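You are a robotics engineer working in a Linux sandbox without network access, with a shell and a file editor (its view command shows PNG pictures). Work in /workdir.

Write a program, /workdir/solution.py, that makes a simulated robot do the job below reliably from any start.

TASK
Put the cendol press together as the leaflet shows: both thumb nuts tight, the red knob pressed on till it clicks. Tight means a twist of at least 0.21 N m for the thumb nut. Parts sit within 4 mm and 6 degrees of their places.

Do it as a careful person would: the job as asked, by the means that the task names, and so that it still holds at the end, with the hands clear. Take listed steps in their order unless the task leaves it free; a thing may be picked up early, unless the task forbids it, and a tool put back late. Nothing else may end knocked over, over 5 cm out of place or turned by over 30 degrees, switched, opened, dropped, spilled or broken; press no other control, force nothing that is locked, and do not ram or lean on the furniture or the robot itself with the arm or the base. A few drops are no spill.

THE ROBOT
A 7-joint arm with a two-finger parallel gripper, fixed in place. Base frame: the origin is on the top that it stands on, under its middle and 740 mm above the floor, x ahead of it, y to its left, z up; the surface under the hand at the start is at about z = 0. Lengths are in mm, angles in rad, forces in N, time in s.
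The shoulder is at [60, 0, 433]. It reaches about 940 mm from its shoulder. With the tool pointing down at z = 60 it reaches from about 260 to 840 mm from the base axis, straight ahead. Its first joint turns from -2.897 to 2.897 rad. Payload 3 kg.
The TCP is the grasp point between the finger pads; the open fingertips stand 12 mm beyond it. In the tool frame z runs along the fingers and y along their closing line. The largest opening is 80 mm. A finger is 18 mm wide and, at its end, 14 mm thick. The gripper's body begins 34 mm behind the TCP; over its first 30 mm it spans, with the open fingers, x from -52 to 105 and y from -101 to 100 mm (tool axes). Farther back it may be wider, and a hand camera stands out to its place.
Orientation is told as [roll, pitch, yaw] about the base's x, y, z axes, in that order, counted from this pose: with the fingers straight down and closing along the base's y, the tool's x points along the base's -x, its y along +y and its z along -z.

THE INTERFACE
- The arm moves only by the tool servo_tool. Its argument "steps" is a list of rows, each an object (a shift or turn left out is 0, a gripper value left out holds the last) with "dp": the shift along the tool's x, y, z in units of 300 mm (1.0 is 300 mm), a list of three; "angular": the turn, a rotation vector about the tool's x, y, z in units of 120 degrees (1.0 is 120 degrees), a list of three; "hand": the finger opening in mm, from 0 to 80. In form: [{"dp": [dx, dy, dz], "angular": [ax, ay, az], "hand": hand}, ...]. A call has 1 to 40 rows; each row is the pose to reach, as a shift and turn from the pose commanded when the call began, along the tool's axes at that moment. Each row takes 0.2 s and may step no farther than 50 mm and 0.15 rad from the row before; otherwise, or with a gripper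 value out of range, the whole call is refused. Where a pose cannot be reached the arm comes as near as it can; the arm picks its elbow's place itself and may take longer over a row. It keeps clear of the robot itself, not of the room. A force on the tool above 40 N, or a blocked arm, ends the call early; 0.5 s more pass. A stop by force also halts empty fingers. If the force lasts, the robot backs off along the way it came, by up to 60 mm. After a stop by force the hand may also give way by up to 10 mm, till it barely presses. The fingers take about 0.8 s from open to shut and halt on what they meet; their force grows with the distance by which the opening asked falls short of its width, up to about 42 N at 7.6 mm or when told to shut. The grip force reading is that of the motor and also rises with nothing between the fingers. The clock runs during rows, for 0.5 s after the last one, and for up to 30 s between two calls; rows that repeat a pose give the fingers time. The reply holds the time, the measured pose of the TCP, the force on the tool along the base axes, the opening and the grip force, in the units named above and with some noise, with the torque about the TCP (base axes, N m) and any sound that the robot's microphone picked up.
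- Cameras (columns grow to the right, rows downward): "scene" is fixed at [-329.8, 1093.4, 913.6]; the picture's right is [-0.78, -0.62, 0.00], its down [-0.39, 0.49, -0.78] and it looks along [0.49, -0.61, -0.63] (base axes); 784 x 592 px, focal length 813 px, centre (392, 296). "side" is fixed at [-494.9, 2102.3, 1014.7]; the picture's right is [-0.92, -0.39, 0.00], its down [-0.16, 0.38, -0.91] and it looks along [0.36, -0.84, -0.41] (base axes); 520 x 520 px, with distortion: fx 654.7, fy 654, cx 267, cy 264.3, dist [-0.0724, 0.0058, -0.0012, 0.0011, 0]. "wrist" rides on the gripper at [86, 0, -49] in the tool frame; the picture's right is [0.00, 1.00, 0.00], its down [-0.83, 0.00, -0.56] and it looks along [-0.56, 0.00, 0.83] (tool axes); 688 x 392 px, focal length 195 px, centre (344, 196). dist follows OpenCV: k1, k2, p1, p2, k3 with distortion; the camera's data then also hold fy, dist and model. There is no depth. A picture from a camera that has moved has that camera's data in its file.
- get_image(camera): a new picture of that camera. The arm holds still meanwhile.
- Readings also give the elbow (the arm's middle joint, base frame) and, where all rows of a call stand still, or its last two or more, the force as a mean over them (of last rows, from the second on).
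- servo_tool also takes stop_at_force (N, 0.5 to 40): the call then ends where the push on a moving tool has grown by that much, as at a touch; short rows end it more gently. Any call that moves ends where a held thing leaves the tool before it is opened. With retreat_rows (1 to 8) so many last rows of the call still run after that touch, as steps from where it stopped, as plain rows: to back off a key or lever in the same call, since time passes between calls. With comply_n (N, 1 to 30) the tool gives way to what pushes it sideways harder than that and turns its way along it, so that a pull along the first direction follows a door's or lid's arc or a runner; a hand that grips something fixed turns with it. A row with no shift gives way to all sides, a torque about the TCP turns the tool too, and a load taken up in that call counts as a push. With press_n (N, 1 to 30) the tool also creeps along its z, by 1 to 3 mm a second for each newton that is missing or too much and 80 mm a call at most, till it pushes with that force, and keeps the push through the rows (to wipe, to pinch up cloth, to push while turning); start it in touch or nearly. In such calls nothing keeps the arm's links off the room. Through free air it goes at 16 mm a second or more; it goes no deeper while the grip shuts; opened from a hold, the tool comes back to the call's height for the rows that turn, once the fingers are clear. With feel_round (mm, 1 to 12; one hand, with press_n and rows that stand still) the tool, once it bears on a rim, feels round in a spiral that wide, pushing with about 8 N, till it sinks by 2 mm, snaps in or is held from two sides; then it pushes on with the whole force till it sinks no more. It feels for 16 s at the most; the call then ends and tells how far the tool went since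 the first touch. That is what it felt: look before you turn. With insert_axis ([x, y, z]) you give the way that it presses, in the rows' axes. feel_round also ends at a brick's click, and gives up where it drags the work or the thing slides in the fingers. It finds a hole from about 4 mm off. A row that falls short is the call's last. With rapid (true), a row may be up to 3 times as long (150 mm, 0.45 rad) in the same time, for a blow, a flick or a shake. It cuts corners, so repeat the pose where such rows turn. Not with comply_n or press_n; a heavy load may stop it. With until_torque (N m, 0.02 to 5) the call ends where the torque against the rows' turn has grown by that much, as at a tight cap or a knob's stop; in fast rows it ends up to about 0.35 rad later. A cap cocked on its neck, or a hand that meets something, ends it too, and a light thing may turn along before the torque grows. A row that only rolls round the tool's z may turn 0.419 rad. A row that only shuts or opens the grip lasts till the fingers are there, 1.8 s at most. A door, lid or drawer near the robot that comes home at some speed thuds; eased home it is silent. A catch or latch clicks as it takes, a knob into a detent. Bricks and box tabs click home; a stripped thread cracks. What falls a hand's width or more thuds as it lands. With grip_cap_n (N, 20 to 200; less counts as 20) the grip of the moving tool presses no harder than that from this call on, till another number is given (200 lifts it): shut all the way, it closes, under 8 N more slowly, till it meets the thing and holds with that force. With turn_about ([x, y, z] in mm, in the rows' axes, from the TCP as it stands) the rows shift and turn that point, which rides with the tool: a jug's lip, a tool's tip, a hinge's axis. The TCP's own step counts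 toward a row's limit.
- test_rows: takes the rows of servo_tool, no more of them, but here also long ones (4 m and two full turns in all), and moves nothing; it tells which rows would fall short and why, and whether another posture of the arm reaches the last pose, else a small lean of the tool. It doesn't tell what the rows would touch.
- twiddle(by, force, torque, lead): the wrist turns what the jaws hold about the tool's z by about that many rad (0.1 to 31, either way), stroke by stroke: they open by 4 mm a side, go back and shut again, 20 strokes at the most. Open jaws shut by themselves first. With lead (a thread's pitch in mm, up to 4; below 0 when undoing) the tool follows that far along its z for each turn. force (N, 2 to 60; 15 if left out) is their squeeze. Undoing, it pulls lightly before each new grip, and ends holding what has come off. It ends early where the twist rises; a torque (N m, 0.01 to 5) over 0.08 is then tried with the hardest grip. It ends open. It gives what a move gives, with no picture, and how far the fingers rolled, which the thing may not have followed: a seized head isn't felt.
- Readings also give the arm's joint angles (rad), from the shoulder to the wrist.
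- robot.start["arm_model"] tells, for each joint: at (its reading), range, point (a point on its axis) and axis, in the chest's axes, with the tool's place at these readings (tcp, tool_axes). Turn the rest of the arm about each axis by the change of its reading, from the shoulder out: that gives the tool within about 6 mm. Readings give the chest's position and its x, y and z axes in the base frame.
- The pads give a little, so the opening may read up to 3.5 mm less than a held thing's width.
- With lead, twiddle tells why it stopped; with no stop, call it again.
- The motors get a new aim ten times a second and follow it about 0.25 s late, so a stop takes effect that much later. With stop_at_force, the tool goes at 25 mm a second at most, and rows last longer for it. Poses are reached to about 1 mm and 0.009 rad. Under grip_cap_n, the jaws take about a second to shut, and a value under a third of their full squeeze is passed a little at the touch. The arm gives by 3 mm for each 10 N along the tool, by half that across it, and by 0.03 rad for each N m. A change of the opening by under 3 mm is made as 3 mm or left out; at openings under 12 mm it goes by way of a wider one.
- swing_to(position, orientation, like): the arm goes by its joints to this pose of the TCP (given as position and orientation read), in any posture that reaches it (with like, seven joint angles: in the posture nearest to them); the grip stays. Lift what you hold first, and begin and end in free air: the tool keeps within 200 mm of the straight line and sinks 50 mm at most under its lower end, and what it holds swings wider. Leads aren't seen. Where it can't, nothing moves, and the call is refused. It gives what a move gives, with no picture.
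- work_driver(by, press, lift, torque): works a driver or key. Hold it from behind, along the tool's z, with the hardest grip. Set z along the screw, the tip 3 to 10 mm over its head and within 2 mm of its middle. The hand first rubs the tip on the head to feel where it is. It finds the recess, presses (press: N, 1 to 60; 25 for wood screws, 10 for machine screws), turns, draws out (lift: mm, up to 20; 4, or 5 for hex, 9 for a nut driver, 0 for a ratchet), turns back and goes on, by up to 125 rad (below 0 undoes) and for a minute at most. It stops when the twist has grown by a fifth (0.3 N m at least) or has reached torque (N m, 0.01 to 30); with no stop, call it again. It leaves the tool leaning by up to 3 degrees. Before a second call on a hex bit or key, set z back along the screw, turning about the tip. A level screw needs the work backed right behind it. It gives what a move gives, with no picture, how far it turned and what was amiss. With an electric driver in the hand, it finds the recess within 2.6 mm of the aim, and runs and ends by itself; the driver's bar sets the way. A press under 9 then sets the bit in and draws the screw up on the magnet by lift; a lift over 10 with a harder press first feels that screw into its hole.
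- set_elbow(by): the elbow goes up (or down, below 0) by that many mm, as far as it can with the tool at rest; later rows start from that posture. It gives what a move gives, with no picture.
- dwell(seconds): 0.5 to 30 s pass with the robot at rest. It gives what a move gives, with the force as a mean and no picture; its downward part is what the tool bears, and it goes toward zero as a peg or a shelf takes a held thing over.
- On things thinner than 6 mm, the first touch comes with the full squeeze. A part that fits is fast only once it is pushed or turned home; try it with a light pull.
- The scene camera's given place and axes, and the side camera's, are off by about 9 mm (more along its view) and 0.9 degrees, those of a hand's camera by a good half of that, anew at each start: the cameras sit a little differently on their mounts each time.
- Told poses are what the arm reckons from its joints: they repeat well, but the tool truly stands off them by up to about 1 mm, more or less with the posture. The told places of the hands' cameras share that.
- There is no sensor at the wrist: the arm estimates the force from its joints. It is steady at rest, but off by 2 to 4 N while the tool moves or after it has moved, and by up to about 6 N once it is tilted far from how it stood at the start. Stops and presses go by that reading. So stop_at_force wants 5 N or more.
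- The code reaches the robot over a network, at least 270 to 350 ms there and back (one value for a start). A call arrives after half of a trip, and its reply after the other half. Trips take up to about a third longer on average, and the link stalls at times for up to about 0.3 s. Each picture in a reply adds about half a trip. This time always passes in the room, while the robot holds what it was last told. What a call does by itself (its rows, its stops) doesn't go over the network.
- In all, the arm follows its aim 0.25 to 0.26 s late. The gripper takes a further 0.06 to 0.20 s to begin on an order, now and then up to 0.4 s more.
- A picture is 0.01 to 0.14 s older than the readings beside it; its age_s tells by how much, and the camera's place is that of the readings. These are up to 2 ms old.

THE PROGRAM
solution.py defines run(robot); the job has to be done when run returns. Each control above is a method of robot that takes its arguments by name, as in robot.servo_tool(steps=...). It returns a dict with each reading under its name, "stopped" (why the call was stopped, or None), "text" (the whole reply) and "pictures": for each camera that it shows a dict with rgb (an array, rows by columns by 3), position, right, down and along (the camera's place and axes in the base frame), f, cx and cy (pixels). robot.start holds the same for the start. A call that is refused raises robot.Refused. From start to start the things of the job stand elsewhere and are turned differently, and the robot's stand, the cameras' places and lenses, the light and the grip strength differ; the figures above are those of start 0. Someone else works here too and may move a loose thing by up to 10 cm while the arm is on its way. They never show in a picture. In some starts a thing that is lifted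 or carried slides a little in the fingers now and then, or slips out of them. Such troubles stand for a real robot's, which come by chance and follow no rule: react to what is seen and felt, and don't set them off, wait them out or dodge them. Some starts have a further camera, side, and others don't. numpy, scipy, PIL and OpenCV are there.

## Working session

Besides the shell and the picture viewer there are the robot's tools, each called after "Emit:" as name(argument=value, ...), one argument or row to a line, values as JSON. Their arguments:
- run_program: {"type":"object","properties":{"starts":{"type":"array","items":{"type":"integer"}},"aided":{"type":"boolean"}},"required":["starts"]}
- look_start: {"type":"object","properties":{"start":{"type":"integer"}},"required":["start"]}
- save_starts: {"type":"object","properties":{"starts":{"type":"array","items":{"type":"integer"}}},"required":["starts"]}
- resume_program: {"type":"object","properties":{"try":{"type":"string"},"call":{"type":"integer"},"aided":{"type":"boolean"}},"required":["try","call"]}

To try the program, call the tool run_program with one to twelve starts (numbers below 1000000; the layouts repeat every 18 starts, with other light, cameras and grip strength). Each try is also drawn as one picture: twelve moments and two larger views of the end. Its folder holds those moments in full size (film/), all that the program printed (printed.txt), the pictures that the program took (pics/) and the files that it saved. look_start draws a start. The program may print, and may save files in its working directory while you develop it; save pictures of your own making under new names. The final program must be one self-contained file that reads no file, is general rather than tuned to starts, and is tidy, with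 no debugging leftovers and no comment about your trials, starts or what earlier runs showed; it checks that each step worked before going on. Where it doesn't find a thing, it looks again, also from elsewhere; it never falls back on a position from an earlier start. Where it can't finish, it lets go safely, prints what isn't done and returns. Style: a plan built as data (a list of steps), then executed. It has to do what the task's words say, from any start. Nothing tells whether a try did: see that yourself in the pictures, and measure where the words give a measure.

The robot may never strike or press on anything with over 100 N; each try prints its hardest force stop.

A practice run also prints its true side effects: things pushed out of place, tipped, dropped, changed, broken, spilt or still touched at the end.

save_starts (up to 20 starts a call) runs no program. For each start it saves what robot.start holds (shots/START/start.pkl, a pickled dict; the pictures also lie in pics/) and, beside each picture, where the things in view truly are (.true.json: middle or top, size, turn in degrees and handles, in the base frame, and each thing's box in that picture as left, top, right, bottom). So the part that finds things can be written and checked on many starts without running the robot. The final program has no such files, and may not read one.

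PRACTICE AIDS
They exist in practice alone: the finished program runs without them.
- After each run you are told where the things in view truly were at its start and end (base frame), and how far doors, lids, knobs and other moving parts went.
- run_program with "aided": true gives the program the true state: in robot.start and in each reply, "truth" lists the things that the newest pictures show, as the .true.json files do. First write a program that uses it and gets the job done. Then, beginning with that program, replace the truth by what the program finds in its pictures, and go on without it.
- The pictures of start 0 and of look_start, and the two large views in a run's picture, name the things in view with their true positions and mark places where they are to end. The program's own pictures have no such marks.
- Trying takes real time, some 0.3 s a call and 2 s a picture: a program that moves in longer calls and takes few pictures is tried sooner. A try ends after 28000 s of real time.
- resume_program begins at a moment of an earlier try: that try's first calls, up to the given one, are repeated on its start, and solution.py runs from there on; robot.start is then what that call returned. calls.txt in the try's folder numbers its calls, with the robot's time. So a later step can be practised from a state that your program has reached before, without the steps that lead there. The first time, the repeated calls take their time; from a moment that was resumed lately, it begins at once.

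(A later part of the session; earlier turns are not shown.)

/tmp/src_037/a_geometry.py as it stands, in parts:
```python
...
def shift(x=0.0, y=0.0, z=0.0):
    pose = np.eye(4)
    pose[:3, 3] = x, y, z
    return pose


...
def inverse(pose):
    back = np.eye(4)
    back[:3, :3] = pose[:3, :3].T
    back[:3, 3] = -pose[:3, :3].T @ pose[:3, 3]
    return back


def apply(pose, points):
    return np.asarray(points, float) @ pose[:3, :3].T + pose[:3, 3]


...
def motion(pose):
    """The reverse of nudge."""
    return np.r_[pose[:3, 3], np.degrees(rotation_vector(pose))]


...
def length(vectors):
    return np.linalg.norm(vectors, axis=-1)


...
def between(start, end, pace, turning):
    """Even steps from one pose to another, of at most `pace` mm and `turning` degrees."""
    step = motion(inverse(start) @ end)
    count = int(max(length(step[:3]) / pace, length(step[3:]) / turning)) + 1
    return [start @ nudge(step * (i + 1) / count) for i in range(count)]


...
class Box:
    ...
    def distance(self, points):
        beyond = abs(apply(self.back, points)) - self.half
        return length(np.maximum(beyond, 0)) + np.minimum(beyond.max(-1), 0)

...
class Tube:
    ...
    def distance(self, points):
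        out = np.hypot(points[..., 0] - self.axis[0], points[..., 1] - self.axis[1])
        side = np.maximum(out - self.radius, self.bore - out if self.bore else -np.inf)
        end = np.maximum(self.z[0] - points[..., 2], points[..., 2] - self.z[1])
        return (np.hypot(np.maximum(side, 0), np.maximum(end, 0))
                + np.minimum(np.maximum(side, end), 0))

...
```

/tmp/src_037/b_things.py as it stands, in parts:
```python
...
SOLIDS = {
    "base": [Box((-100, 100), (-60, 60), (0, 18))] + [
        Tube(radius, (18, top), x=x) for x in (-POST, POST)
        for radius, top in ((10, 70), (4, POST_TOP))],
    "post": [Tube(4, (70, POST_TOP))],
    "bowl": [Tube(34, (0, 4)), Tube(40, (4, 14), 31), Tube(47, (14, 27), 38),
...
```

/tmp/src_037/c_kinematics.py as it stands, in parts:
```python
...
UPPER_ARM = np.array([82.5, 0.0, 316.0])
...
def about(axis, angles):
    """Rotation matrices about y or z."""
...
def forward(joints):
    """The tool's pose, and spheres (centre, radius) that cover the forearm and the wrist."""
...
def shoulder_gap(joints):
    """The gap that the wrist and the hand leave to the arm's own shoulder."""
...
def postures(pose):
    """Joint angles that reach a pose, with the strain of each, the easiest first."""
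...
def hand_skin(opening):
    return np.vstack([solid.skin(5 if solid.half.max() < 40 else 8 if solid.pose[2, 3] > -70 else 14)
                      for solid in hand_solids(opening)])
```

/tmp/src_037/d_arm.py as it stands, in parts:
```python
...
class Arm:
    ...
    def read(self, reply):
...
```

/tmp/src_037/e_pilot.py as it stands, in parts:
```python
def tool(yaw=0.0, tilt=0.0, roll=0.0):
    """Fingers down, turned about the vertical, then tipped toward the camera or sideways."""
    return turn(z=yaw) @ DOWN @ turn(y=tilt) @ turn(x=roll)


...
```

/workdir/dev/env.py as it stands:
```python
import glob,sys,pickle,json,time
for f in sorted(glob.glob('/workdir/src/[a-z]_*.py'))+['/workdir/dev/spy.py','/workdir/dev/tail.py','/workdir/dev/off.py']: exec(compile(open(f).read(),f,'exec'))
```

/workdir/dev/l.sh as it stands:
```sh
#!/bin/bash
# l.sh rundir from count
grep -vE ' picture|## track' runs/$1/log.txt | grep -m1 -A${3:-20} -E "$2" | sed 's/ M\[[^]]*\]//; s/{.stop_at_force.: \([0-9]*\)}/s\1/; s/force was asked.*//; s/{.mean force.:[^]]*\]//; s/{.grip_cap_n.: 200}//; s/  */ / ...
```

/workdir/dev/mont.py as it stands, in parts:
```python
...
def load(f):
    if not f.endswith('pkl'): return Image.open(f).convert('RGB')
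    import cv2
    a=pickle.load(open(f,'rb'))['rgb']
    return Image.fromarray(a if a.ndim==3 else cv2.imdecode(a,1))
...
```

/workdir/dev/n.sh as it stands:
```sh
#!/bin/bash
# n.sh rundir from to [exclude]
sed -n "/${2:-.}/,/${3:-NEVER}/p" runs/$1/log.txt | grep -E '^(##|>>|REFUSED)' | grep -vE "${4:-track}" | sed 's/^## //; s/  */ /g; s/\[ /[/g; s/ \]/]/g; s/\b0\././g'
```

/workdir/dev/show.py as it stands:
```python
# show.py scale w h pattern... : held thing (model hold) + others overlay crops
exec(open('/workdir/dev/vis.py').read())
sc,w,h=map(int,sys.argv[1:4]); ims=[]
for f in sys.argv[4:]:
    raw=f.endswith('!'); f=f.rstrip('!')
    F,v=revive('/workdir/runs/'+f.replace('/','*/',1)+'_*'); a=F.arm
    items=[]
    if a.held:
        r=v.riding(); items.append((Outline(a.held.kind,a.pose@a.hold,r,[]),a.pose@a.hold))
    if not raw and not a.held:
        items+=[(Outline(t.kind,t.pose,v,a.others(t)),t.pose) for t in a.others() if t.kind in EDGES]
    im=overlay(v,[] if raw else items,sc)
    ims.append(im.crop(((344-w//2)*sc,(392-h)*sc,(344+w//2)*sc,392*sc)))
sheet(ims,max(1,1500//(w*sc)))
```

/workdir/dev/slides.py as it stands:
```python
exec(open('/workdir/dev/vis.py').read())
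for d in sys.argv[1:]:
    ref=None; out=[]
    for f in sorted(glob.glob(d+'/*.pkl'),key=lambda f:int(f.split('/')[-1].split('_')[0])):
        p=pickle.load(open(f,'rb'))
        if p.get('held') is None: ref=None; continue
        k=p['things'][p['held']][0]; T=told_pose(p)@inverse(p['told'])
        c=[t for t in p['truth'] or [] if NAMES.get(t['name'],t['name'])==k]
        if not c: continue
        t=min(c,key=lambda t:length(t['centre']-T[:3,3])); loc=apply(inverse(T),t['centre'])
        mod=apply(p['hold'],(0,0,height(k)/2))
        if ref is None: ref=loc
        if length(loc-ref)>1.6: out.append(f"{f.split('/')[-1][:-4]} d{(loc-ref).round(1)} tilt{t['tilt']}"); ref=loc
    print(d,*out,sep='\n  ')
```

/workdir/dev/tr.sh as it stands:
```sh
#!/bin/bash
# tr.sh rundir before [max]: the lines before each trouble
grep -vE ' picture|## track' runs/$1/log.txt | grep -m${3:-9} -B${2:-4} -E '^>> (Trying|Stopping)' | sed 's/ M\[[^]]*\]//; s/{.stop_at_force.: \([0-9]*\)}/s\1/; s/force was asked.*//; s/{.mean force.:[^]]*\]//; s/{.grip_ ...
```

```bash
cd /workdir && grep -m1 "leant on" runs/041_start12/log.txt | cut -c150-900; grep -l "hardest press" runs/*/log.txt; cat > dev/null_.py <<'E'
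exec(open('/workdir/dev/vis.py').read())
rows=[]
def jac(q):
    P=forward(q)[0]; return np.array([motion(inverse(P)@forward(q+1e-4*e)[0])/1e-4 for e in np.eye(7)]).T
for f in sum((glob.glob(f'/workdir/runs/{a}*/log.txt') for a in sys.argv[1:]),[]):
    last=None
    for l in open(f):
        m=re.match(r'(\d+) t(\S+) (servo|swing)(\d*) .*?p(\[.*?\]) .* q(\[.*?\])',l)
        if not m: continue
        q=np.array(eval(m[6])); p=np.array(eval(m[5]))
        if last is not None and m[3]=='servo' and int(m[4])>=4 and abs(q-last[0])[:6].max()>0.015:
            n=np.linalg.svd(jac((q+last[0])/2))[2][-1]
            rows.append((f.split('/')[-2],int(m[1]),last[0],q,abs(n@(q-last[0])),length(p-last[1]),'out of reach' in l))
        last=q,p
pickle.dump(rows,open('/tmp/null.pkl','wb'))
for flip in (0,1):
  for lo,hi in ((0,2.4),(2.4,2.6),(2.6,2.7),(2.7,2.8),(2.8,2.85),(2.85,2.9),(2.9,2.94),(2.94,2.98),(2.98,4)):
    r=[x for x in rows if lo<=max(x[2][3],x[3][3])<hi and (abs(x[2][4])>1.3)==flip]
    if r: d=np.array([x[4] for x in r]); print(flip,lo,hi,len(r),np.percentile(d,[50,90,98,100]).round(2),'short',sum(x[6] for x in r))
E
python3 dev/null_.py 037 041;  dev/l.sh 041_start11 'STEP cradle' 20 | grep -E 'swing|servo' | sed 's/ F\[.* q/ q/'
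```

```text
ped in row 4: the arm was blocked (forearm on something  {'out of reach,approached as far as the arm can': "row 3 (row 3: the arm would meet the robot's body; short by 7.0 mm and 0.122 rad)",'the forearm leant on something,up to 89 N': '','hardest press of base,trunk or arm so far': '88 N'}
runs/041_start12/log.txt
0 0 2.4 305 [0.01 0.03 0.04 0.08] short 0
0 2.4 2.6 292 [0.01 0.03 0.06 0.12] short 5
0 2.6 2.7 160 [0.01 0.03 0.1  0.45] short 0
0 2.7 2.8 263 [0.01 0.02 0.07 0.34] short 3
0 2.8 2.85 224 [0.01 0.07 0.14 1.09] short 0
0 2.85 2.9 102 [0.01 0.06 0.38 0.85] short 0
0 2.9 2.94 82 [0.01 0.1  0.33 0.6 ] short 0
0 2.94 2.98 93 [0.01 0.08 0.69 1.28] short 0
0 2.98 4 141 [0.03 1.03 2.24 4.33] short 30
1 2.4 2.6 7 [0.01 0.05 0.09 0.1 ] short 0
1 2.6 2.7 29 [0.01 0.09 0.11 0.12] short 0
1 2.7 2.8 91 [0.08 0.12 0.71 0.72] short 0
1 2.8 2.85 16 [0.04 0.37 0.83 1.01] short 1
1 2.85 2.9 58 [0.19 0.37 1.07 1.35] short 0
1 2.9 2.94 48 [0.01 0.16 1.09 1.12] short 1
1 2.94 2.98 47 [0.01 0.02 0.18 0.38] short 3
1 2.98 4 15 [0.15 0.49 0.88 1.03] short 4
72 t121.7 swing p[425.9,29.3,204.2] o[.127,.227,-1.838] q[-.11,.0,.32,2.84,1.06,.16,1.01] 
73 t124.9 swing p[262.8,-90.1,190.2] o[.002,.0,2.62] q[-1.5,.23,1.29,2.8,2.45,-.35,.97] 
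74 t126.1 servo1 p[262.8,-90.1,190.1] o[.002,-.002,2.621] q[-1.49,.23,1.29,2.8,2.45,-.35,.97] }
75 t127.1 servo1 p[262.8,-90.1,190.1] o[.002,-.002,2.621] q[-1.49,.23,1.29,2.8,2.45,-.35,.97] }
77 t130.1 servo7 p[263.3,-90.5,90.8] o[.002,.0,2.621] q[.05,.44,-.15,2.76,2.3,.08,1.28] 
79 t133.8 servo11 s10 p[263.3,-90.2,40.9] o[.002,.0,2.621] q[.15,.65,-.23,2.67,2.43,.21,1.19] 
80 t135.9 servo6 s9 p[263.2,-90.2,25.7] o[.002,.0,2.621] q[.17,.71,-.24,2.64,2.45,.24,1.18] 
82 t142.2 servo1 p[263.2,-90.1,25.7] o[.002,.0,2.621] q[.17,.71,-.24,2.64,2.45,.24,1.18] }
84 t143.9 servo2 p[263.3,-89.9,40.1] o[.002,.0,2.621] q[.16,.65,-.23,2.67,2.43,.22,1.19] 
85 t146.1 servo7 p[263.0,-90.3,90.4] o[.002,.0,2.621] q[.06,.44,-.15,2.76,2.3,.08,1.28] 
87 t149.2 servo4 p[262.0,-89.9,119.4] o[.049,-.417,2.615] q[-.65,.64,.29,2.39,2.85,-.57,.42] 
88 t152.6 swing p[461.2,-214.5,214.0] o[.511,-.054,-1.542] q[-.52,.17,.14,2.52,1.9,.14,-.73] 
89 t155.2 swing p[477.4,-96.1,357.7] o[.072,-.642,.777] q[-.48,-.29,.09,2.65,.94,.83,-1.88] 
90 t157.7 swing p[262.9,-90.0,399.7] o[.053,-.412,2.611] q[-.34,-.75,-.06,2.78,-.04,1.53,-2.99] 
91 t160.6 swing p[332.0,27.9,313.9] o[.302,-.099,1.925] q[.53,-.54,-.47,2.84,-.22,1.13,-1.65] 
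92 t163.4 swing p[292.5,177.1,227.8] o[.121,.181,1.253] q[1.44,-.33,-.9,2.9,-.42,.72,-.29] 
```

```bash
cd /workdir && cat > /tmp/a.py <<'E'
exec(open('/workdir/dev/vis.py').read())
def jac(q):
    P=forward(q)[0]; return np.array([motion(inverse(P)@forward(q+1e-4*e)[0])/1e-4 for e in np.eye(7)]).T
for r,z in ((203,190),(203,26),(290,200),(290,77),(350,200)):
    P=shift(60+r,0,z)@tool(90)
    J,S=postures(P); print('r',r,'z',z)
    ok=(abs(J[:,2])<1.6)&(J[:,4]>-0.05); J,S=J[ok],S[ok]
    for q5 in (0,.5,1,1.4,1.8,2.2,2.5,2.8):
        idx=np.flatnonzero(abs(J[:,4]-q5)<0.06); seen=[]
        for i in idx:
            if any(abs(J[i,5]-s)<0.15 for s in seen): continue
            seen.append(J[i,5]); q=J[i]; up=about("z",q[0])@about("y",q[1])@about("z",q[2])@UPPER_ARM
            print('  ',q,'S',S[i].round(1),'side',up[1].round(),'rad/100mm',(100*length((np.linalg.pinv(jac(q))[:,:3]).T)).round(1),'gap',round(shoulder_gap(q)))
E
python3 /tmp/a.py
```

```text
r 203 z 190
   [ 1.82 -0.34 -1.53  2.93  2.14 -0.4  -3.46] S 4.7 side -78.0 rad/100mm [0.6 0.9 1.7] gap 23
   [-0.86  0.11  0.98  2.8   2.83 -0.29  1.98] S 8.7 side -16.0 rad/100mm [0.7 1.1 2.7] gap 45
r 203 z 26
   [ 0.74  0.73 -0.32  2.7   2.45  0.33 -3.55] S 8.1 side 162.0 rad/100mm [0.4 0.5 0.5] gap 120
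   [ 0.24  0.69 -0.08  2.62  2.84  0.17  2.05] S 10.1 side 57.0 rad/100mm [0.4 0.4 0.5] gap 146
r 290 z 200
   [-0.99 -0.36  1.29  2.99  0.96  0.43 -2.21] S 4.3 side 119.0 rad/100mm [0.4 0.9 1.4] gap 46
   [-0.49  0.24  0.57  2.53  2.83 -0.43  1.93] S 8.8 side -27.0 rad/100mm [0.5 0.5 0.8] gap 119
r 290 z 77
   [-0.02  0.47  0.03  2.92  0.05 -0.25 -1.61] S 0.3 side -1.0 rad/100mm [0.4 0.4 0.6] gap 136
   [-0.16  0.49  0.27  2.89  0.52 -0.26 -2.  ] S 0.1 side -14.0 rad/100mm [0.4 0.6 0.6] gap 137
   [-0.3   0.55  0.48  2.83  0.94 -0.3  -2.38] S 0.4 side -31.0 rad/100mm [0.4 0.9 0.8] gap 142
   [ 0.52  0.51 -0.2   2.66  1.85  0.1  -3.07] S 2.2 side 99.0 rad/100mm [0.4 1.  1.1] gap 174
   [ 0.87  0.57 -0.49  2.69  1.82  0.27 -2.95] S 3.8 side 151.0 rad/100mm [0.4 0.7 0.9] gap 153
   [ 0.1   0.54  0.14  2.56  2.15 -0.08 -3.5 ] S 3.6 side 35.0 rad/100mm [0.4 1.1 1.1] gap 200
   [ 0.01  0.57  0.08  2.44  2.82 -0.14  1.96] S 8.2 side 8.0 rad/100mm [0.4 0.4 0.4] gap 202
r 350 z 200
   [ 0.09 -0.03 -0.09  2.88 -0.01  0.29 -1.56] S 0.0 side -1.0 rad/100mm [0.3 0.4 0.6] gap 149
   [-1.35 -0.15  1.47  2.86  0.47  0.33 -1.9 ] S 0.7 side 55.0 rad/100mm [0.3 1.9 3.2] gap 83
   [ 1.72  0.4  -1.5   2.81  0.96  0.5  -2.23] S 2.9 side 140.0 rad/100mm [0.4 0.8 1.5] gap 100
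   [-0.37  0.36  0.45  2.32  2.82 -0.52  1.91] S 10.1 side -32.0 rad/100mm [0.4 0.5 0.5] gap 181
```

```bash
cd /workdir && cat > /tmp/a.py <<'E'
exec(open('/workdir/dev/vis.py').read())
rows=pickle.load(open('/tmp/null.pkl','rb'))
def jac(q):
    P=forward(q)[0]; return np.array([motion(inverse(P)@forward(q+1e-4*e)[0])/1e-4 for e in np.eye(7)]).T
def sim(q,goal):
    for P in between(forward(q)[0],goal,4,2): q=q+np.linalg.pinv(jac(q))@motion(inverse(forward(q)[0])@P)
    return q
r=[x for x in rows if x[4]>0.12 and not x[6]]
r.sort(key=lambda x:max(x[2][3],x[3][3]))
for x in r[:75:3]: print(x[0][4:],x[1],round(x[5]),x[2],'->',x[3],'sim',sim(x[2],forward(x[3])[0])[:6])
E
python3 /tmp/a.py | sed 's/  */ /g; s/\[ /[/g; s/\b0\././g'
```

```text
start0 54 157 [.29 .01 .61 2.63 .02 .73 1.65] -> [.73 .51 .13 2.54 -.17 .32 1.78] sim [.49 .54 .3 2.52 -.48 .36]
start9 325 59 [.48 -.04 .06 2.58 .15 1.21 -3. ] -> [.52 -.19 -.08 2.72 .08 1.23 -3.05] sim [.43 -.19 .01 2.72 .1 1.23]
start2 612 1 [.61 .24 -.94 2.67 -2.58 -.38 -3.27] -> [.91 .4 -1.31 2.75 -2.17 -.47 -2.06] sim [.94 .44 -1.35 2.76 -2.11 -.5 ]
start17 224 110 [.55 -.05 -.56 2.75 -.24 .77 -3.36] -> [.32 .37 -.28 2.69 -.07 .43 -3.45] sim [.48 .39 -.4 2.69 .08 .43]
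start7 87 30 [-.48 .44 -.13 2.76 2.3 .08 1.54] -> [-1.17 .64 .29 2.39 2.85 -.57 .69] sim [-1.66 .84 .85 2.48 2.24 -.75]
start6 421 96 [-.63 .22 -1.21 2.78 -2.5 -.35 -3.22] -> [-1.91 .43 .02 2.72 -2.46 .01 -3.36] sim [-2.05 .42 .1 2.76 -2.31 .05]
start10 81 99 [-.62 .29 1.35 2.8 2.32 -.39 -2.6 ] -> [.93 .44 -.11 2.75 2.25 .06 -2.38] sim [.92 .44 -.11 2.75 2.26 .06]
start7 77 98 [-2.04 .26 1.34 2.81 2.37 -.37 1.34] -> [-.49 .44 -.12 2.76 2.31 .07 1.54] sim [-.47 .44 -.13 2.76 2.3 .08]
start1 614 0 [.66 .07 .35 2.82 -.1 .26 -1.11] -> [.51 .08 .5 2.81 -.16 .26 -3.35] sim [.42 .08 .59 2.81 -.19 .26]
start4 78 60 [2.3 .43 -1.7 2.8 -.25 .49 .48] -> [1.87 .17 -1.67 2.83 -1.49 .21 -.34] sim [1.87 .43 -1.62 2.89 -1.13 -.03]
start6 622 178 [-1.28 .45 .08 2.77 .48 -.08 -.29] -> [.67 .18 -1.37 2.86 1.26 -.17 -1.19] sim [.72 .18 -1.43 2.89 1.14 -.17]
start12 94 30 [.83 .44 -.2 2.8 2.38 .12 -2.75] -> [1.62 .53 -1.02 2.86 .88 .78 -1.34] sim [-.46 .91 .85 2.45 2.28 -.84]
start9 78 99 [-1.54 .26 1.49 2.87 2.32 -.36 -1.48] -> [.2 .43 -.17 2.79 2.37 .1 -1.41] sim [.21 .43 -.18 2.79 2.36 .1 ]
start12 314 49 [.84 -.1 .04 2.87 -.13 .03 -2.99] -> [.57 .13 .09 2.67 -1.45 -.05 -1.88] sim [.65 .13 .01 2.67 -1.44 -.06]
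start6 652 0 [1.87 -.17 -2.12 2.77 2.66 -.31 -1.7 ] -> [1.5 -.39 -1.64 2.88 2.08 -.45 -3.21] sim [1.47 -.45 -1.61 2.9 1.99 -.5 ]
start6 670 0 [1.52 -.37 -1.66 2.88 2.09 -.43 -3.21] -> [1.88 -.18 -2.12 2.78 2.62 -.31 -1.65] sim [1.98 -.16 -2.24 2.77 2.7 -.3 ]
start4 120 79 [.01 .08 .86 2.88 -.25 .22 -2.46] -> [.49 .43 .2 2.7 -1.15 .09 -1.75] sim [.58 .42 .13 2.71 -1.07 .06]
start6 642 1 [1.49 -.38 -1.62 2.89 2.09 -.44 -3.22] -> [1.84 -.17 -2.08 2.78 2.64 -.32 -1.67] sim [1.93 -.15 -2.2 2.77 2.72 -.31]
start6 656 0 [1.89 -.16 -2.14 2.77 2.67 -.31 -1.71] -> [1.51 -.38 -1.64 2.89 2.08 -.44 -3.21] sim [1.49 -.43 -1.62 2.91 2.01 -.48]
start6 666 1 [1.51 -.38 -1.64 2.89 2.07 -.44 -3.19] -> [1.9 -.18 -2.15 2.77 2.65 -.31 -1.68] sim [1.96 -.17 -2.22 2.76 2.7 -.31]
start6 686 0 [1.53 -.38 -1.66 2.89 2.06 -.43 -3.18] -> [1.89 -.18 -2.13 2.78 2.61 -.3 -1.63] sim [1.98 -.16 -2.24 2.77 2.69 -.29]
start6 692 1 [1.88 -.18 -2.12 2.78 2.61 -.3 -1.63] -> [1.54 -.38 -1.67 2.89 2.06 -.43 -3.18] sim [1.5 -.47 -1.63 2.92 1.94 -.5 ]
start6 698 0 [1.54 -.38 -1.68 2.89 2.07 -.43 -3.19] -> [1.92 -.18 -2.16 2.78 2.61 -.3 -1.64] sim [2. -.17 -2.26 2.77 2.68 -.29]
start6 712 1 [1.94 -.18 -2.17 2.78 2.61 -.3 -1.62] -> [1.56 -.37 -1.69 2.89 2.05 -.42 -3.17] sim [1.52 -.44 -1.65 2.91 1.95 -.48]
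start6 724 0 [1.97 -.18 -2.2 2.78 2.6 -.29 -1.61] -> [1.57 -.37 -1.7 2.89 2.05 -.41 -3.17] sim [1.53 -.43 -1.66 2.91 1.95 -.46]
```

```bash
cd /workdir && cat > dev/selfgap.py <<'E'
exec(open('/workdir/dev/vis.py').read())
seen=[]
for f in sum((glob.glob(f'/workdir/runs/{a}*/log.txt') for a in sys.argv[1:]),[]):
    for l in open(f):
        m=re.match(r'(\d+) t(\S+) (servo|swing)(\d*) .*?p(\[.*?\]) .* w(\S+)/.* q(\[.*?\])',l)
        if not m or not ("robot's body" in l or 'blocked' in l): continue
        q=np.array(eval(m[7]))
        if any(abs(q-s).max()<.15 for s in seen): continue
        seen.append(q); P,S=forward(q); H=apply(P,hand_skin(round(float(m[6]))))
        d=[s.distance(H) for s in SOLIDS['stand']]; i=np.argmin([x.min() for x in d])
        print(f.split('/')[-2],m[1],m[3],'BLOCK'*('blocked' in l),q,'sh',round(shoulder_gap(q)),'wr',[round((s.distance(S[:,:3])-S[:,3]).min()) for s in SOLIDS['stand']][2:],'hand',i,round(d[i].min(),1),H[d[i].argmin()].round())
E
python3 dev/selfgap.py 03 041 | sed 's/  */ /g; s/\[ /[/g; s/\b0\././g'; grep -h REFUSED runs/041*/log.txt | wc -l
```

```text
037_start0 79 swing BLOCK [1.3 .26 -1.5 2.89 -2.27 -.28 -.44] sh 17 wr [166, 95, 70] hand 3 42.8 [188. -59. 254.]
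037_start6 210 servo [.4 -.32 -.69 2.97 2.5 -.19 .27] sh 2 wr [145, 103, 37] hand 4 37.8 [170. 5. 351.]
037_start6 223 servo [.31 -.3 -.76 2.93 2.82 -.18 -.21] sh 2 wr [142, 102, 33] hand 4 33.2 [165. 4. 351.]
037_start4 379 servo [.4 .69 -.18 2.71 .43 .86 -.24] sh 195 wr [172, 92, 119] hand 3 .9 [159. 15. 171.]
041_start9 114 servo [1.33 -.4 -1.13 3.03 -.94 .46 -2.63] sh 4 wr [162, 128, 19] hand 3 124.3 [250. 117. 251.]
041_start9 139 servo [2.18 -.54 -1.92 2.83 -1.39 .51 -2.18] sh 14 wr [154, 105, 67] hand 0 136.2 [241. 254. 190.]
041_start9 140 servo [2.73 -.15 -2.39 2.93 -.85 .14 -2.57] sh 20 wr [135, 97, 62] hand 0 134.4 [242. 238. 191.]
041_start11 109 servo [2.57 -.05 -2.04 3.02 -.37 .12 -.34] sh 15 wr [126, 106, 67] hand 3 96.9 [243. 71. 237.]
041_start11 110 servo [2.81 -.06 -2.3 3.01 -.45 .11 -.28] sh 18 wr [124, 102, 66] hand 3 98.2 [244. 72. 234.]
041_start11 120 servo [1.35 -.39 -1.13 3.03 -.93 .44 -3.25] sh 5 wr [161, 128, 20] hand 3 106.0 [198. 150. 257.]
041_start11 128 servo [2.52 -.05 -1.98 3.02 -.38 .12 -3.46] sh 14 wr [126, 107, 67] hand 0 109.0 [187. 193. 201.]
041_start11 129 servo [2.77 -.06 -2.26 3.01 -.48 .11 -3.4 ] sh 14 wr [123, 101, 64] hand 0 106.7 [189. 191. 198.]
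041_start14 76 servo [-2.45 .63 1.93 3.03 -.78 .99 -2. ] sh 11 wr [204, 149, 23] hand 3 69.3 [186. -105. 270.]
041_start7 354 servo [-1.08 .69 .12 2.59 -.25 1.02 .12] sh 197 wr [154, 135, 162] hand 0 .9 [147. -91. 70.]
041_start12 69 servo BLOCK [1.26 -.65 -1.26 3.03 -.8 .97 -.14] sh 6 wr [194, 148, 22] hand 3 63.2 [174. 108. 270.]
041_start12 399 servo [-.87 -1.45 1.6 3.03 1.44 1.58 .73] sh 31 wr [196, 141, 84] hand 3 29.6 [185. 12. 259.]
041_start15 146 servo [.4 -.4 -1.1 3.03 -.96 .48 -3.27] sh 5 wr [170, 129, 18] hand 3 98.6 [255. -24. 257.]
041_start0 79 servo [-.88 -1.62 1.6 3.02 1.44 1.81 -3.29] sh 34 wr [179, 143, 88] hand 3 49.3 [200. -37. 264.]
041_start16 81 servo [-.88 -1.61 1.57 3.02 1.41 1.79 -.27] sh 34 wr [185, 148, 88] hand 3 63.1 [211. -47. 268.]
041_start13 70 servo [-.63 -.77 1.35 3.03 .98 1.02 .6 ] sh 33 wr [188, 147, 85] hand 3 35.3 [181. 31. 269.]
041_start8 84 servo [1.01 -.7 -1.28 3.03 -.86 1.03 -3.07] sh 0 wr [201, 147, 18] hand 3 69.8 [224. -3. 270.]
041_start8 126 servo [-2.16 .65 1.91 3.03 -.79 1. -3.11] sh 9 wr [204, 148, 22] hand 3 71.1 [225. -3. 271.]
3
```

```bash
cd /workdir && dev/n.sh 041_start10 'STEP cradle' 'does not pass' 'track|pinpoint' | head -34; dev/l.sh 041_start10 '^119 ' 8 | sed 's/ q\[[^]]*\]//'
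```

```text
STEP cradle 0 cpu 16
gauge cradle 91 .56 3.1 [-.12 .07 .01 .48 . -.92] err [.1 .3 .4 -1.1]
gauge cradle 92 .6 .7 [.03 -.06 -.05 -.13 -.25 -.36] err [. .3 1.4 -.7]
gauge cradle 182 .68 .5 [-.14 -.26 .27 .07 -.03 .] err [.1 -.3 .2 -.3]
gauge cradle 93 .71 .8 [-.03 -.2 .04 -.19 -.11 -.27] err [-.6 -.2 .7 -.]
gauge cradle 92 .73 .3 [.07 .05 -.09 -.08 .05 .09] err [.2 .2 .2 .4]
gate cradle post (0, 0, 0) -5.7 [1. -.9 -2.2]
down cradle 2.6 [-3.9 -5.1 7.]
>> Trying again: the cradle sticks above its seat.
gauge cradle 178 .61 13.1 [5.55 .38 -1.61 -.33 -1.84 .36] err [-4.5 3.1 4.1 -.5]
gauge cradle 89 .63 .2 [-.04 .06 -.02 -.02 .05 .06] err [-4.2 3.1 2.5 .5]
gauge cradle 89 .62 .4 [-.09 .07 -.07 -.06 .05 .15] err [-4.7 2.5 3. .]
gate cradle post (0, 0, 0) 2.1 [-1.8 -1.2 -2.3]
gauge cradle 89 .63 .4 [-.08 .04 -.04 -.05 .04 .17] err [-4.2 2.7 2.3 -.2]
gauge cradle 89 .63 .6 [-.07 .01 -.04 -.06 .03 .23] err [-4.2 2.6 2.7 -.2]
gate cradle post (0, 0, 0) 1.8 [-1.4 -.1 1.1]
gauge cradle 89 .65 .2 [-.09 .06 -.02 -.04 .06 .05] err [-4.7 2.2 2.2 -.2]
gauge cradle 89 .61 .2 [-.07 .01 -.01 -.01 -.02 .07] err [-4.6 2.5 2.9 -.2]
gate cradle post [.87 .5 .] 2.0 [-.3 -.8 -2.7]
gauge cradle 89 .63 .2 [-.05 . -. -.01 .01 .11] err [-4.9 2.8 2.3 -.3]
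gauge cradle 89 .62 .4 [-.09 .01 -.03 -.02 -.01 .15] err [-4.2 2.4 2.7 -.4]
gate cradle post [. 1. .] 1.8 [-.1 -1.7 -1.7]
gauge cradle 89 .63 .4 [-.05 -.01 -.04 -.05 .02 .17] err [-4.5 2.4 2.1 -.4]
gauge cradle 89 .62 .6 [-.07 -.04 -.02 -.02 -.02 .22] err [-4.3 2.7 2.7 -.4]
gate cradle post [-.87 .5 .] 1.9 [.7 -1.3 -.4]
gauge cradle 88 .62 .1 [-.03 .08 -.09 -.11 .09 .03] err [-4.3 3. 2.2 -.4]
gauge cradle 88 .66 .3 [-.07 .15 -.15 -.19 .15 .08] err [-4.8 2.7 2.9 .5]
gate cradle post [-.87 -.5 .] 2.0 [2.1 -.2 -1.8]
gauge cradle 88 .62 .2 [-.02 .05 -.07 -.1 .1 .11] err [-4.5 2.8 2.3 .4]
gauge cradle 88 .66 .4 [-.1 .12 -.11 -.16 .11 .15] err [-4.6 3.2 2.9 .5]
gate cradle post [-. -1. .] 2.0 [-.1 -.7 1.1]
gauge cradle 88 .65 .4 [-.06 .11 -.13 -.17 .14 .17] err [-4.6 2.9 2.2 .4]
gauge cradle 88 .63 .6 [-.07 .1 -.14 -.19 .12 .23] err [-3.7 3.3 3. -.2]
gate cradle post [.87 -.5 .] 2.1 [.4 -.3 -.9]
119 t205.1 servo9 s13 p[278.1,385.5,77.9] o[-.007,.026,2.657] F[-3.9,-5.1,7.0] w18.2/.0 
down cradle 2.6 [-3.9 -5.1 7.]
>> Trying again: the cradle sticks above its seat.
120 t209.1 servo16 p[278.4,385.4,197.7] o[.005,.011,2.653] F[-1.2,-.5,-3.3] w18.2/.2 
121 t210.4 servo2 p[277.4,385.9,226.8] o[.007,.01,2.653] F[1.4,-1.5,-5.8] w18.2/.0 
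122 t213.1 swing p[277.5,385.5,226.4] o[-.007,.003,1.608] F[-1.2,-2.9,-1.0] w18.2/.0 
123 t215.5 swing p[277.9,385.5,227.9] o[.005,-.004,.558] F[.7,1.2,-2.9] w18.2/.1 
124 t217.9 swing p[278.7,385.4,228.3] o[.007,.01,-.485] F[1.0,-2.1,-4.0] w18.2/.0 
125 t219.2 servo2 p[278.1,385.1,197.9] o[.005,.01,-.485] F[1.1,-2.4,-3.3] w18.2/.0 
```

```bash
cd /workdir && dev/n.sh 041_start9 'STEP barrel' 'does not pass' 'track' | head -34; W=150 dev/tr.sh 041_start9 7 3 | tail -8| sed 's/ q\[[^]]*\]//'; python3 dev/slides.py runs/041*
```

```text
STEP barrel 0 cpu 30
pinpoint barrel 212 .73 [.68 .24 -.33 . -. .] err [.3 1.3 -.3]
pinpoint barrel 310 .7 [.21 .15 .01 -. . .] err [.5 1.5 .]
gauge barrel 99 .67 1.0 [-.76 .56 .09 .1 -.55 -.09] err [.1 .2 .2]
gauge barrel 97 .44 1.3 [.2 .08 -.45 -.01 .84 -.] err [.3 .6 16.]
gauge barrel 188 .39 6.5 [-1.04 .05 -1.86 -. 1.34 -.01] err [2.3 1.7 17.7]
pinpoint base 77 .87 [.11 .23 -.05 . -. -.12] err [.7 .9 -.1 -.2]
pinpoint sieve 197 .77 [-.26 -.87 -.86 -. . -.] err [.6 .9 -.9]
>> Trying again: the arm was stopped on its way.
gauge barrel 192 .35 27.2 [6.59 1.79 11.22 -.1 8.01 .21] err [12.5 -.6 8.8]
pinpoint base 89 .91 [.25 .02 -.14 . -. .05] err [.9 .9 -.1 -.2]
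pinpoint sieve 175 .78 [.08 -.47 -.6 . -. -.] err [.4 1.2 -.6]
gauge barrel 93 .56 4.0 [4.63 .22 -2.4 -.17 .36 .41] err [15. -.5 10.3]
pinpoint sieve 201 .72 [-.01 -.41 -.6 -. -. .] err [.3 1.1 -.6]
gauge barrel 74 .51 3.7 [2.4 .49 -.14 .07 1.52 -.12] err [16.8 -.3 8.3]
gate barrel sieve (0, 0, 0) 3.3 [.5 .3 1.4]
gauge barrel 73 .5 .5 [.15 .12 .15 -.02 .44 .02] err [18.2 -.6 8.5]
pinpoint sieve 200 .73 [.01 -.4 -.61 -. -. .] err [1.3 .1 -.6]
gauge barrel 85 .49 4.3 [5.03 -.81 -4.22 -.16 -2.21 .22] err [21.3 . 9.1]
gate barrel sieve (0, 0, 0) 4.1 [1.4 -1.2 -.1]
gauge barrel 84 .5 .1 [. -.11 -.01 -.1 -.01 .1] err [21.4 . 9.1]
pinpoint sieve 212 .72 [.15 -.46 -.59 . -. -.] err [1.3 .2 -.6]
gauge barrel 99 .55 14.5 [-1.18 1.06 10.71 .18 5.64 -.36] err [21.5 .3 1.6]
gate barrel sieve [.87 .5 .] -2.4 [.6 -.1 .2]
gauge barrel 99 .45 .1 [-.03 .04 -.01 .05 .05 -.11] err [20.8 -. 1.7]
pinpoint sieve 231 .69 [.13 -.26 -.43 -. . -.] err [1.1 .1 -.4]
gauge barrel 99 .46 .4 [-.14 .21 .05 .03 .04 .13] err [17.6 -.6 2.1]
gate barrel sieve [. 1. .] -3.9 [-.6 . 5.1]
down barrel 6.2 [.7 .5 2.3]
>> Trying again: the barrel sticks above its seat.
gauge barrel 194 .53 17.8 [.14 -.72 -7.14 -.15 -15.14 .3] err [3.8 -1.1 9.6]
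pinpoint base 43 .8 [-.02 -.05 -.13 . -. -.04] err [.9 .9 -.1 -.2]
pinpoint sieve 12 .97 [.58 -.39 .02 . -. .] err [1.1 .6 .]
gauge barrel 97 .54 .3 [-.1 -.05 .04 -.19 .03 .29] err [11.3 -.1 2.8]
318 t525.9 servo1 p[311.6,184.8,167.2] o[-.007,-.618,-3.009] F[-.2,.5,-1.4] w48.3/27.5 
319 t526.9 servo1 p[312.7,183.8,167.7] o[-.007,-.618,-3.009] F[.0,.1,-.9] w48.3/27.2 
320 t529.9 servo11 s13 p[312.5,184.8,159.4] o[-.01,-.619,-3.006] F[-.6,.0,5.1] w48.3/27.5 
gauge barrel 99 .46 .4 [-.14 .21 .05 .03 .04 .13] err [17.6 -.6 2.1]
gate barrel sieve [. 1. .] -3.9 [-.6 . 5.1]
322 t532.4 servo8 s13 p[314.2,185.0,159.5] o[-.011,-.618,-3.007] F[.7,.5,2.3] w48.3/27.6 stopped in row 6: the force 
down barrel 6.2 [.7 .5 2.3]
>> Trying again: the barrel sticks above its seat.
runs/041_start0
runs/041_start10
runs/041_start11
  060_bowl_thread d[0.4 1.3 3.6] tilt1
  105_cradle_thread d[-1.8  0.3 -0.7] tilt0
  137_cradle_side_views d[2.7 0.3 0. ] tilt2
runs/041_start12
  104_cradle_thread d[-1.5  0.1  1. ] tilt0
runs/041_start13
runs/041_start14
runs/041_start15
runs/041_start16
runs/041_start17
runs/041_start7
runs/041_start8
runs/041_start9
  050_bowl_side_views d[-0.8 -0.5  6.6] tilt1
  113_cradle_side_views d[-1.5  0.9  0.2] tilt0
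  279_barrel_take d[ 6.   0.2 14.3] tilt0
  290_barrel_side_views d[-2.8  0.2  0.7] tilt6
  299_barrel_thread d[ 1.7 -0.1 -1.3] tilt12
  349_barrel_thread d[-2.2  0.2  0. ] tilt4
  376_barrel_thread d[ 1.6  0.8 -0.2] tilt2
  415_barrel_thread d[-1.3 -0.9 -0.3] tilt4
```

```bash
cd /workdir && ls runs/041_start9 | grep barrel | head -8 | tr '\n' ' '; ls runs/041_start10 | grep cradle_side | tr '\n' ' '; python3 dev/show.py 2 360 260 041_start9/276 041_start9/279 041_start10/116 041_start10/127
```

```text
269_barrel_approach.pkl 271_barrel_approach.pkl 274_barrel_approach.pkl 276_barrel_take.pkl 279_barrel_take.pkl 282_barrel_side_views.pkl 284_barrel_side_views.pkl 290_barrel_side_views.pkl 096_cradle_side_views.pkl 098_cradle_side_views.pkl 127_cradle_side_views.pkl 129_cradle_side_views.pkl 224_cradle_side_views.pkl 226_cradle_side_views.pkl 314_cradle_side_views.pkl 316_cradle_side_views.pkl 398_cradle_side_views.pkl 400_cradle_side_views.pkl 
```

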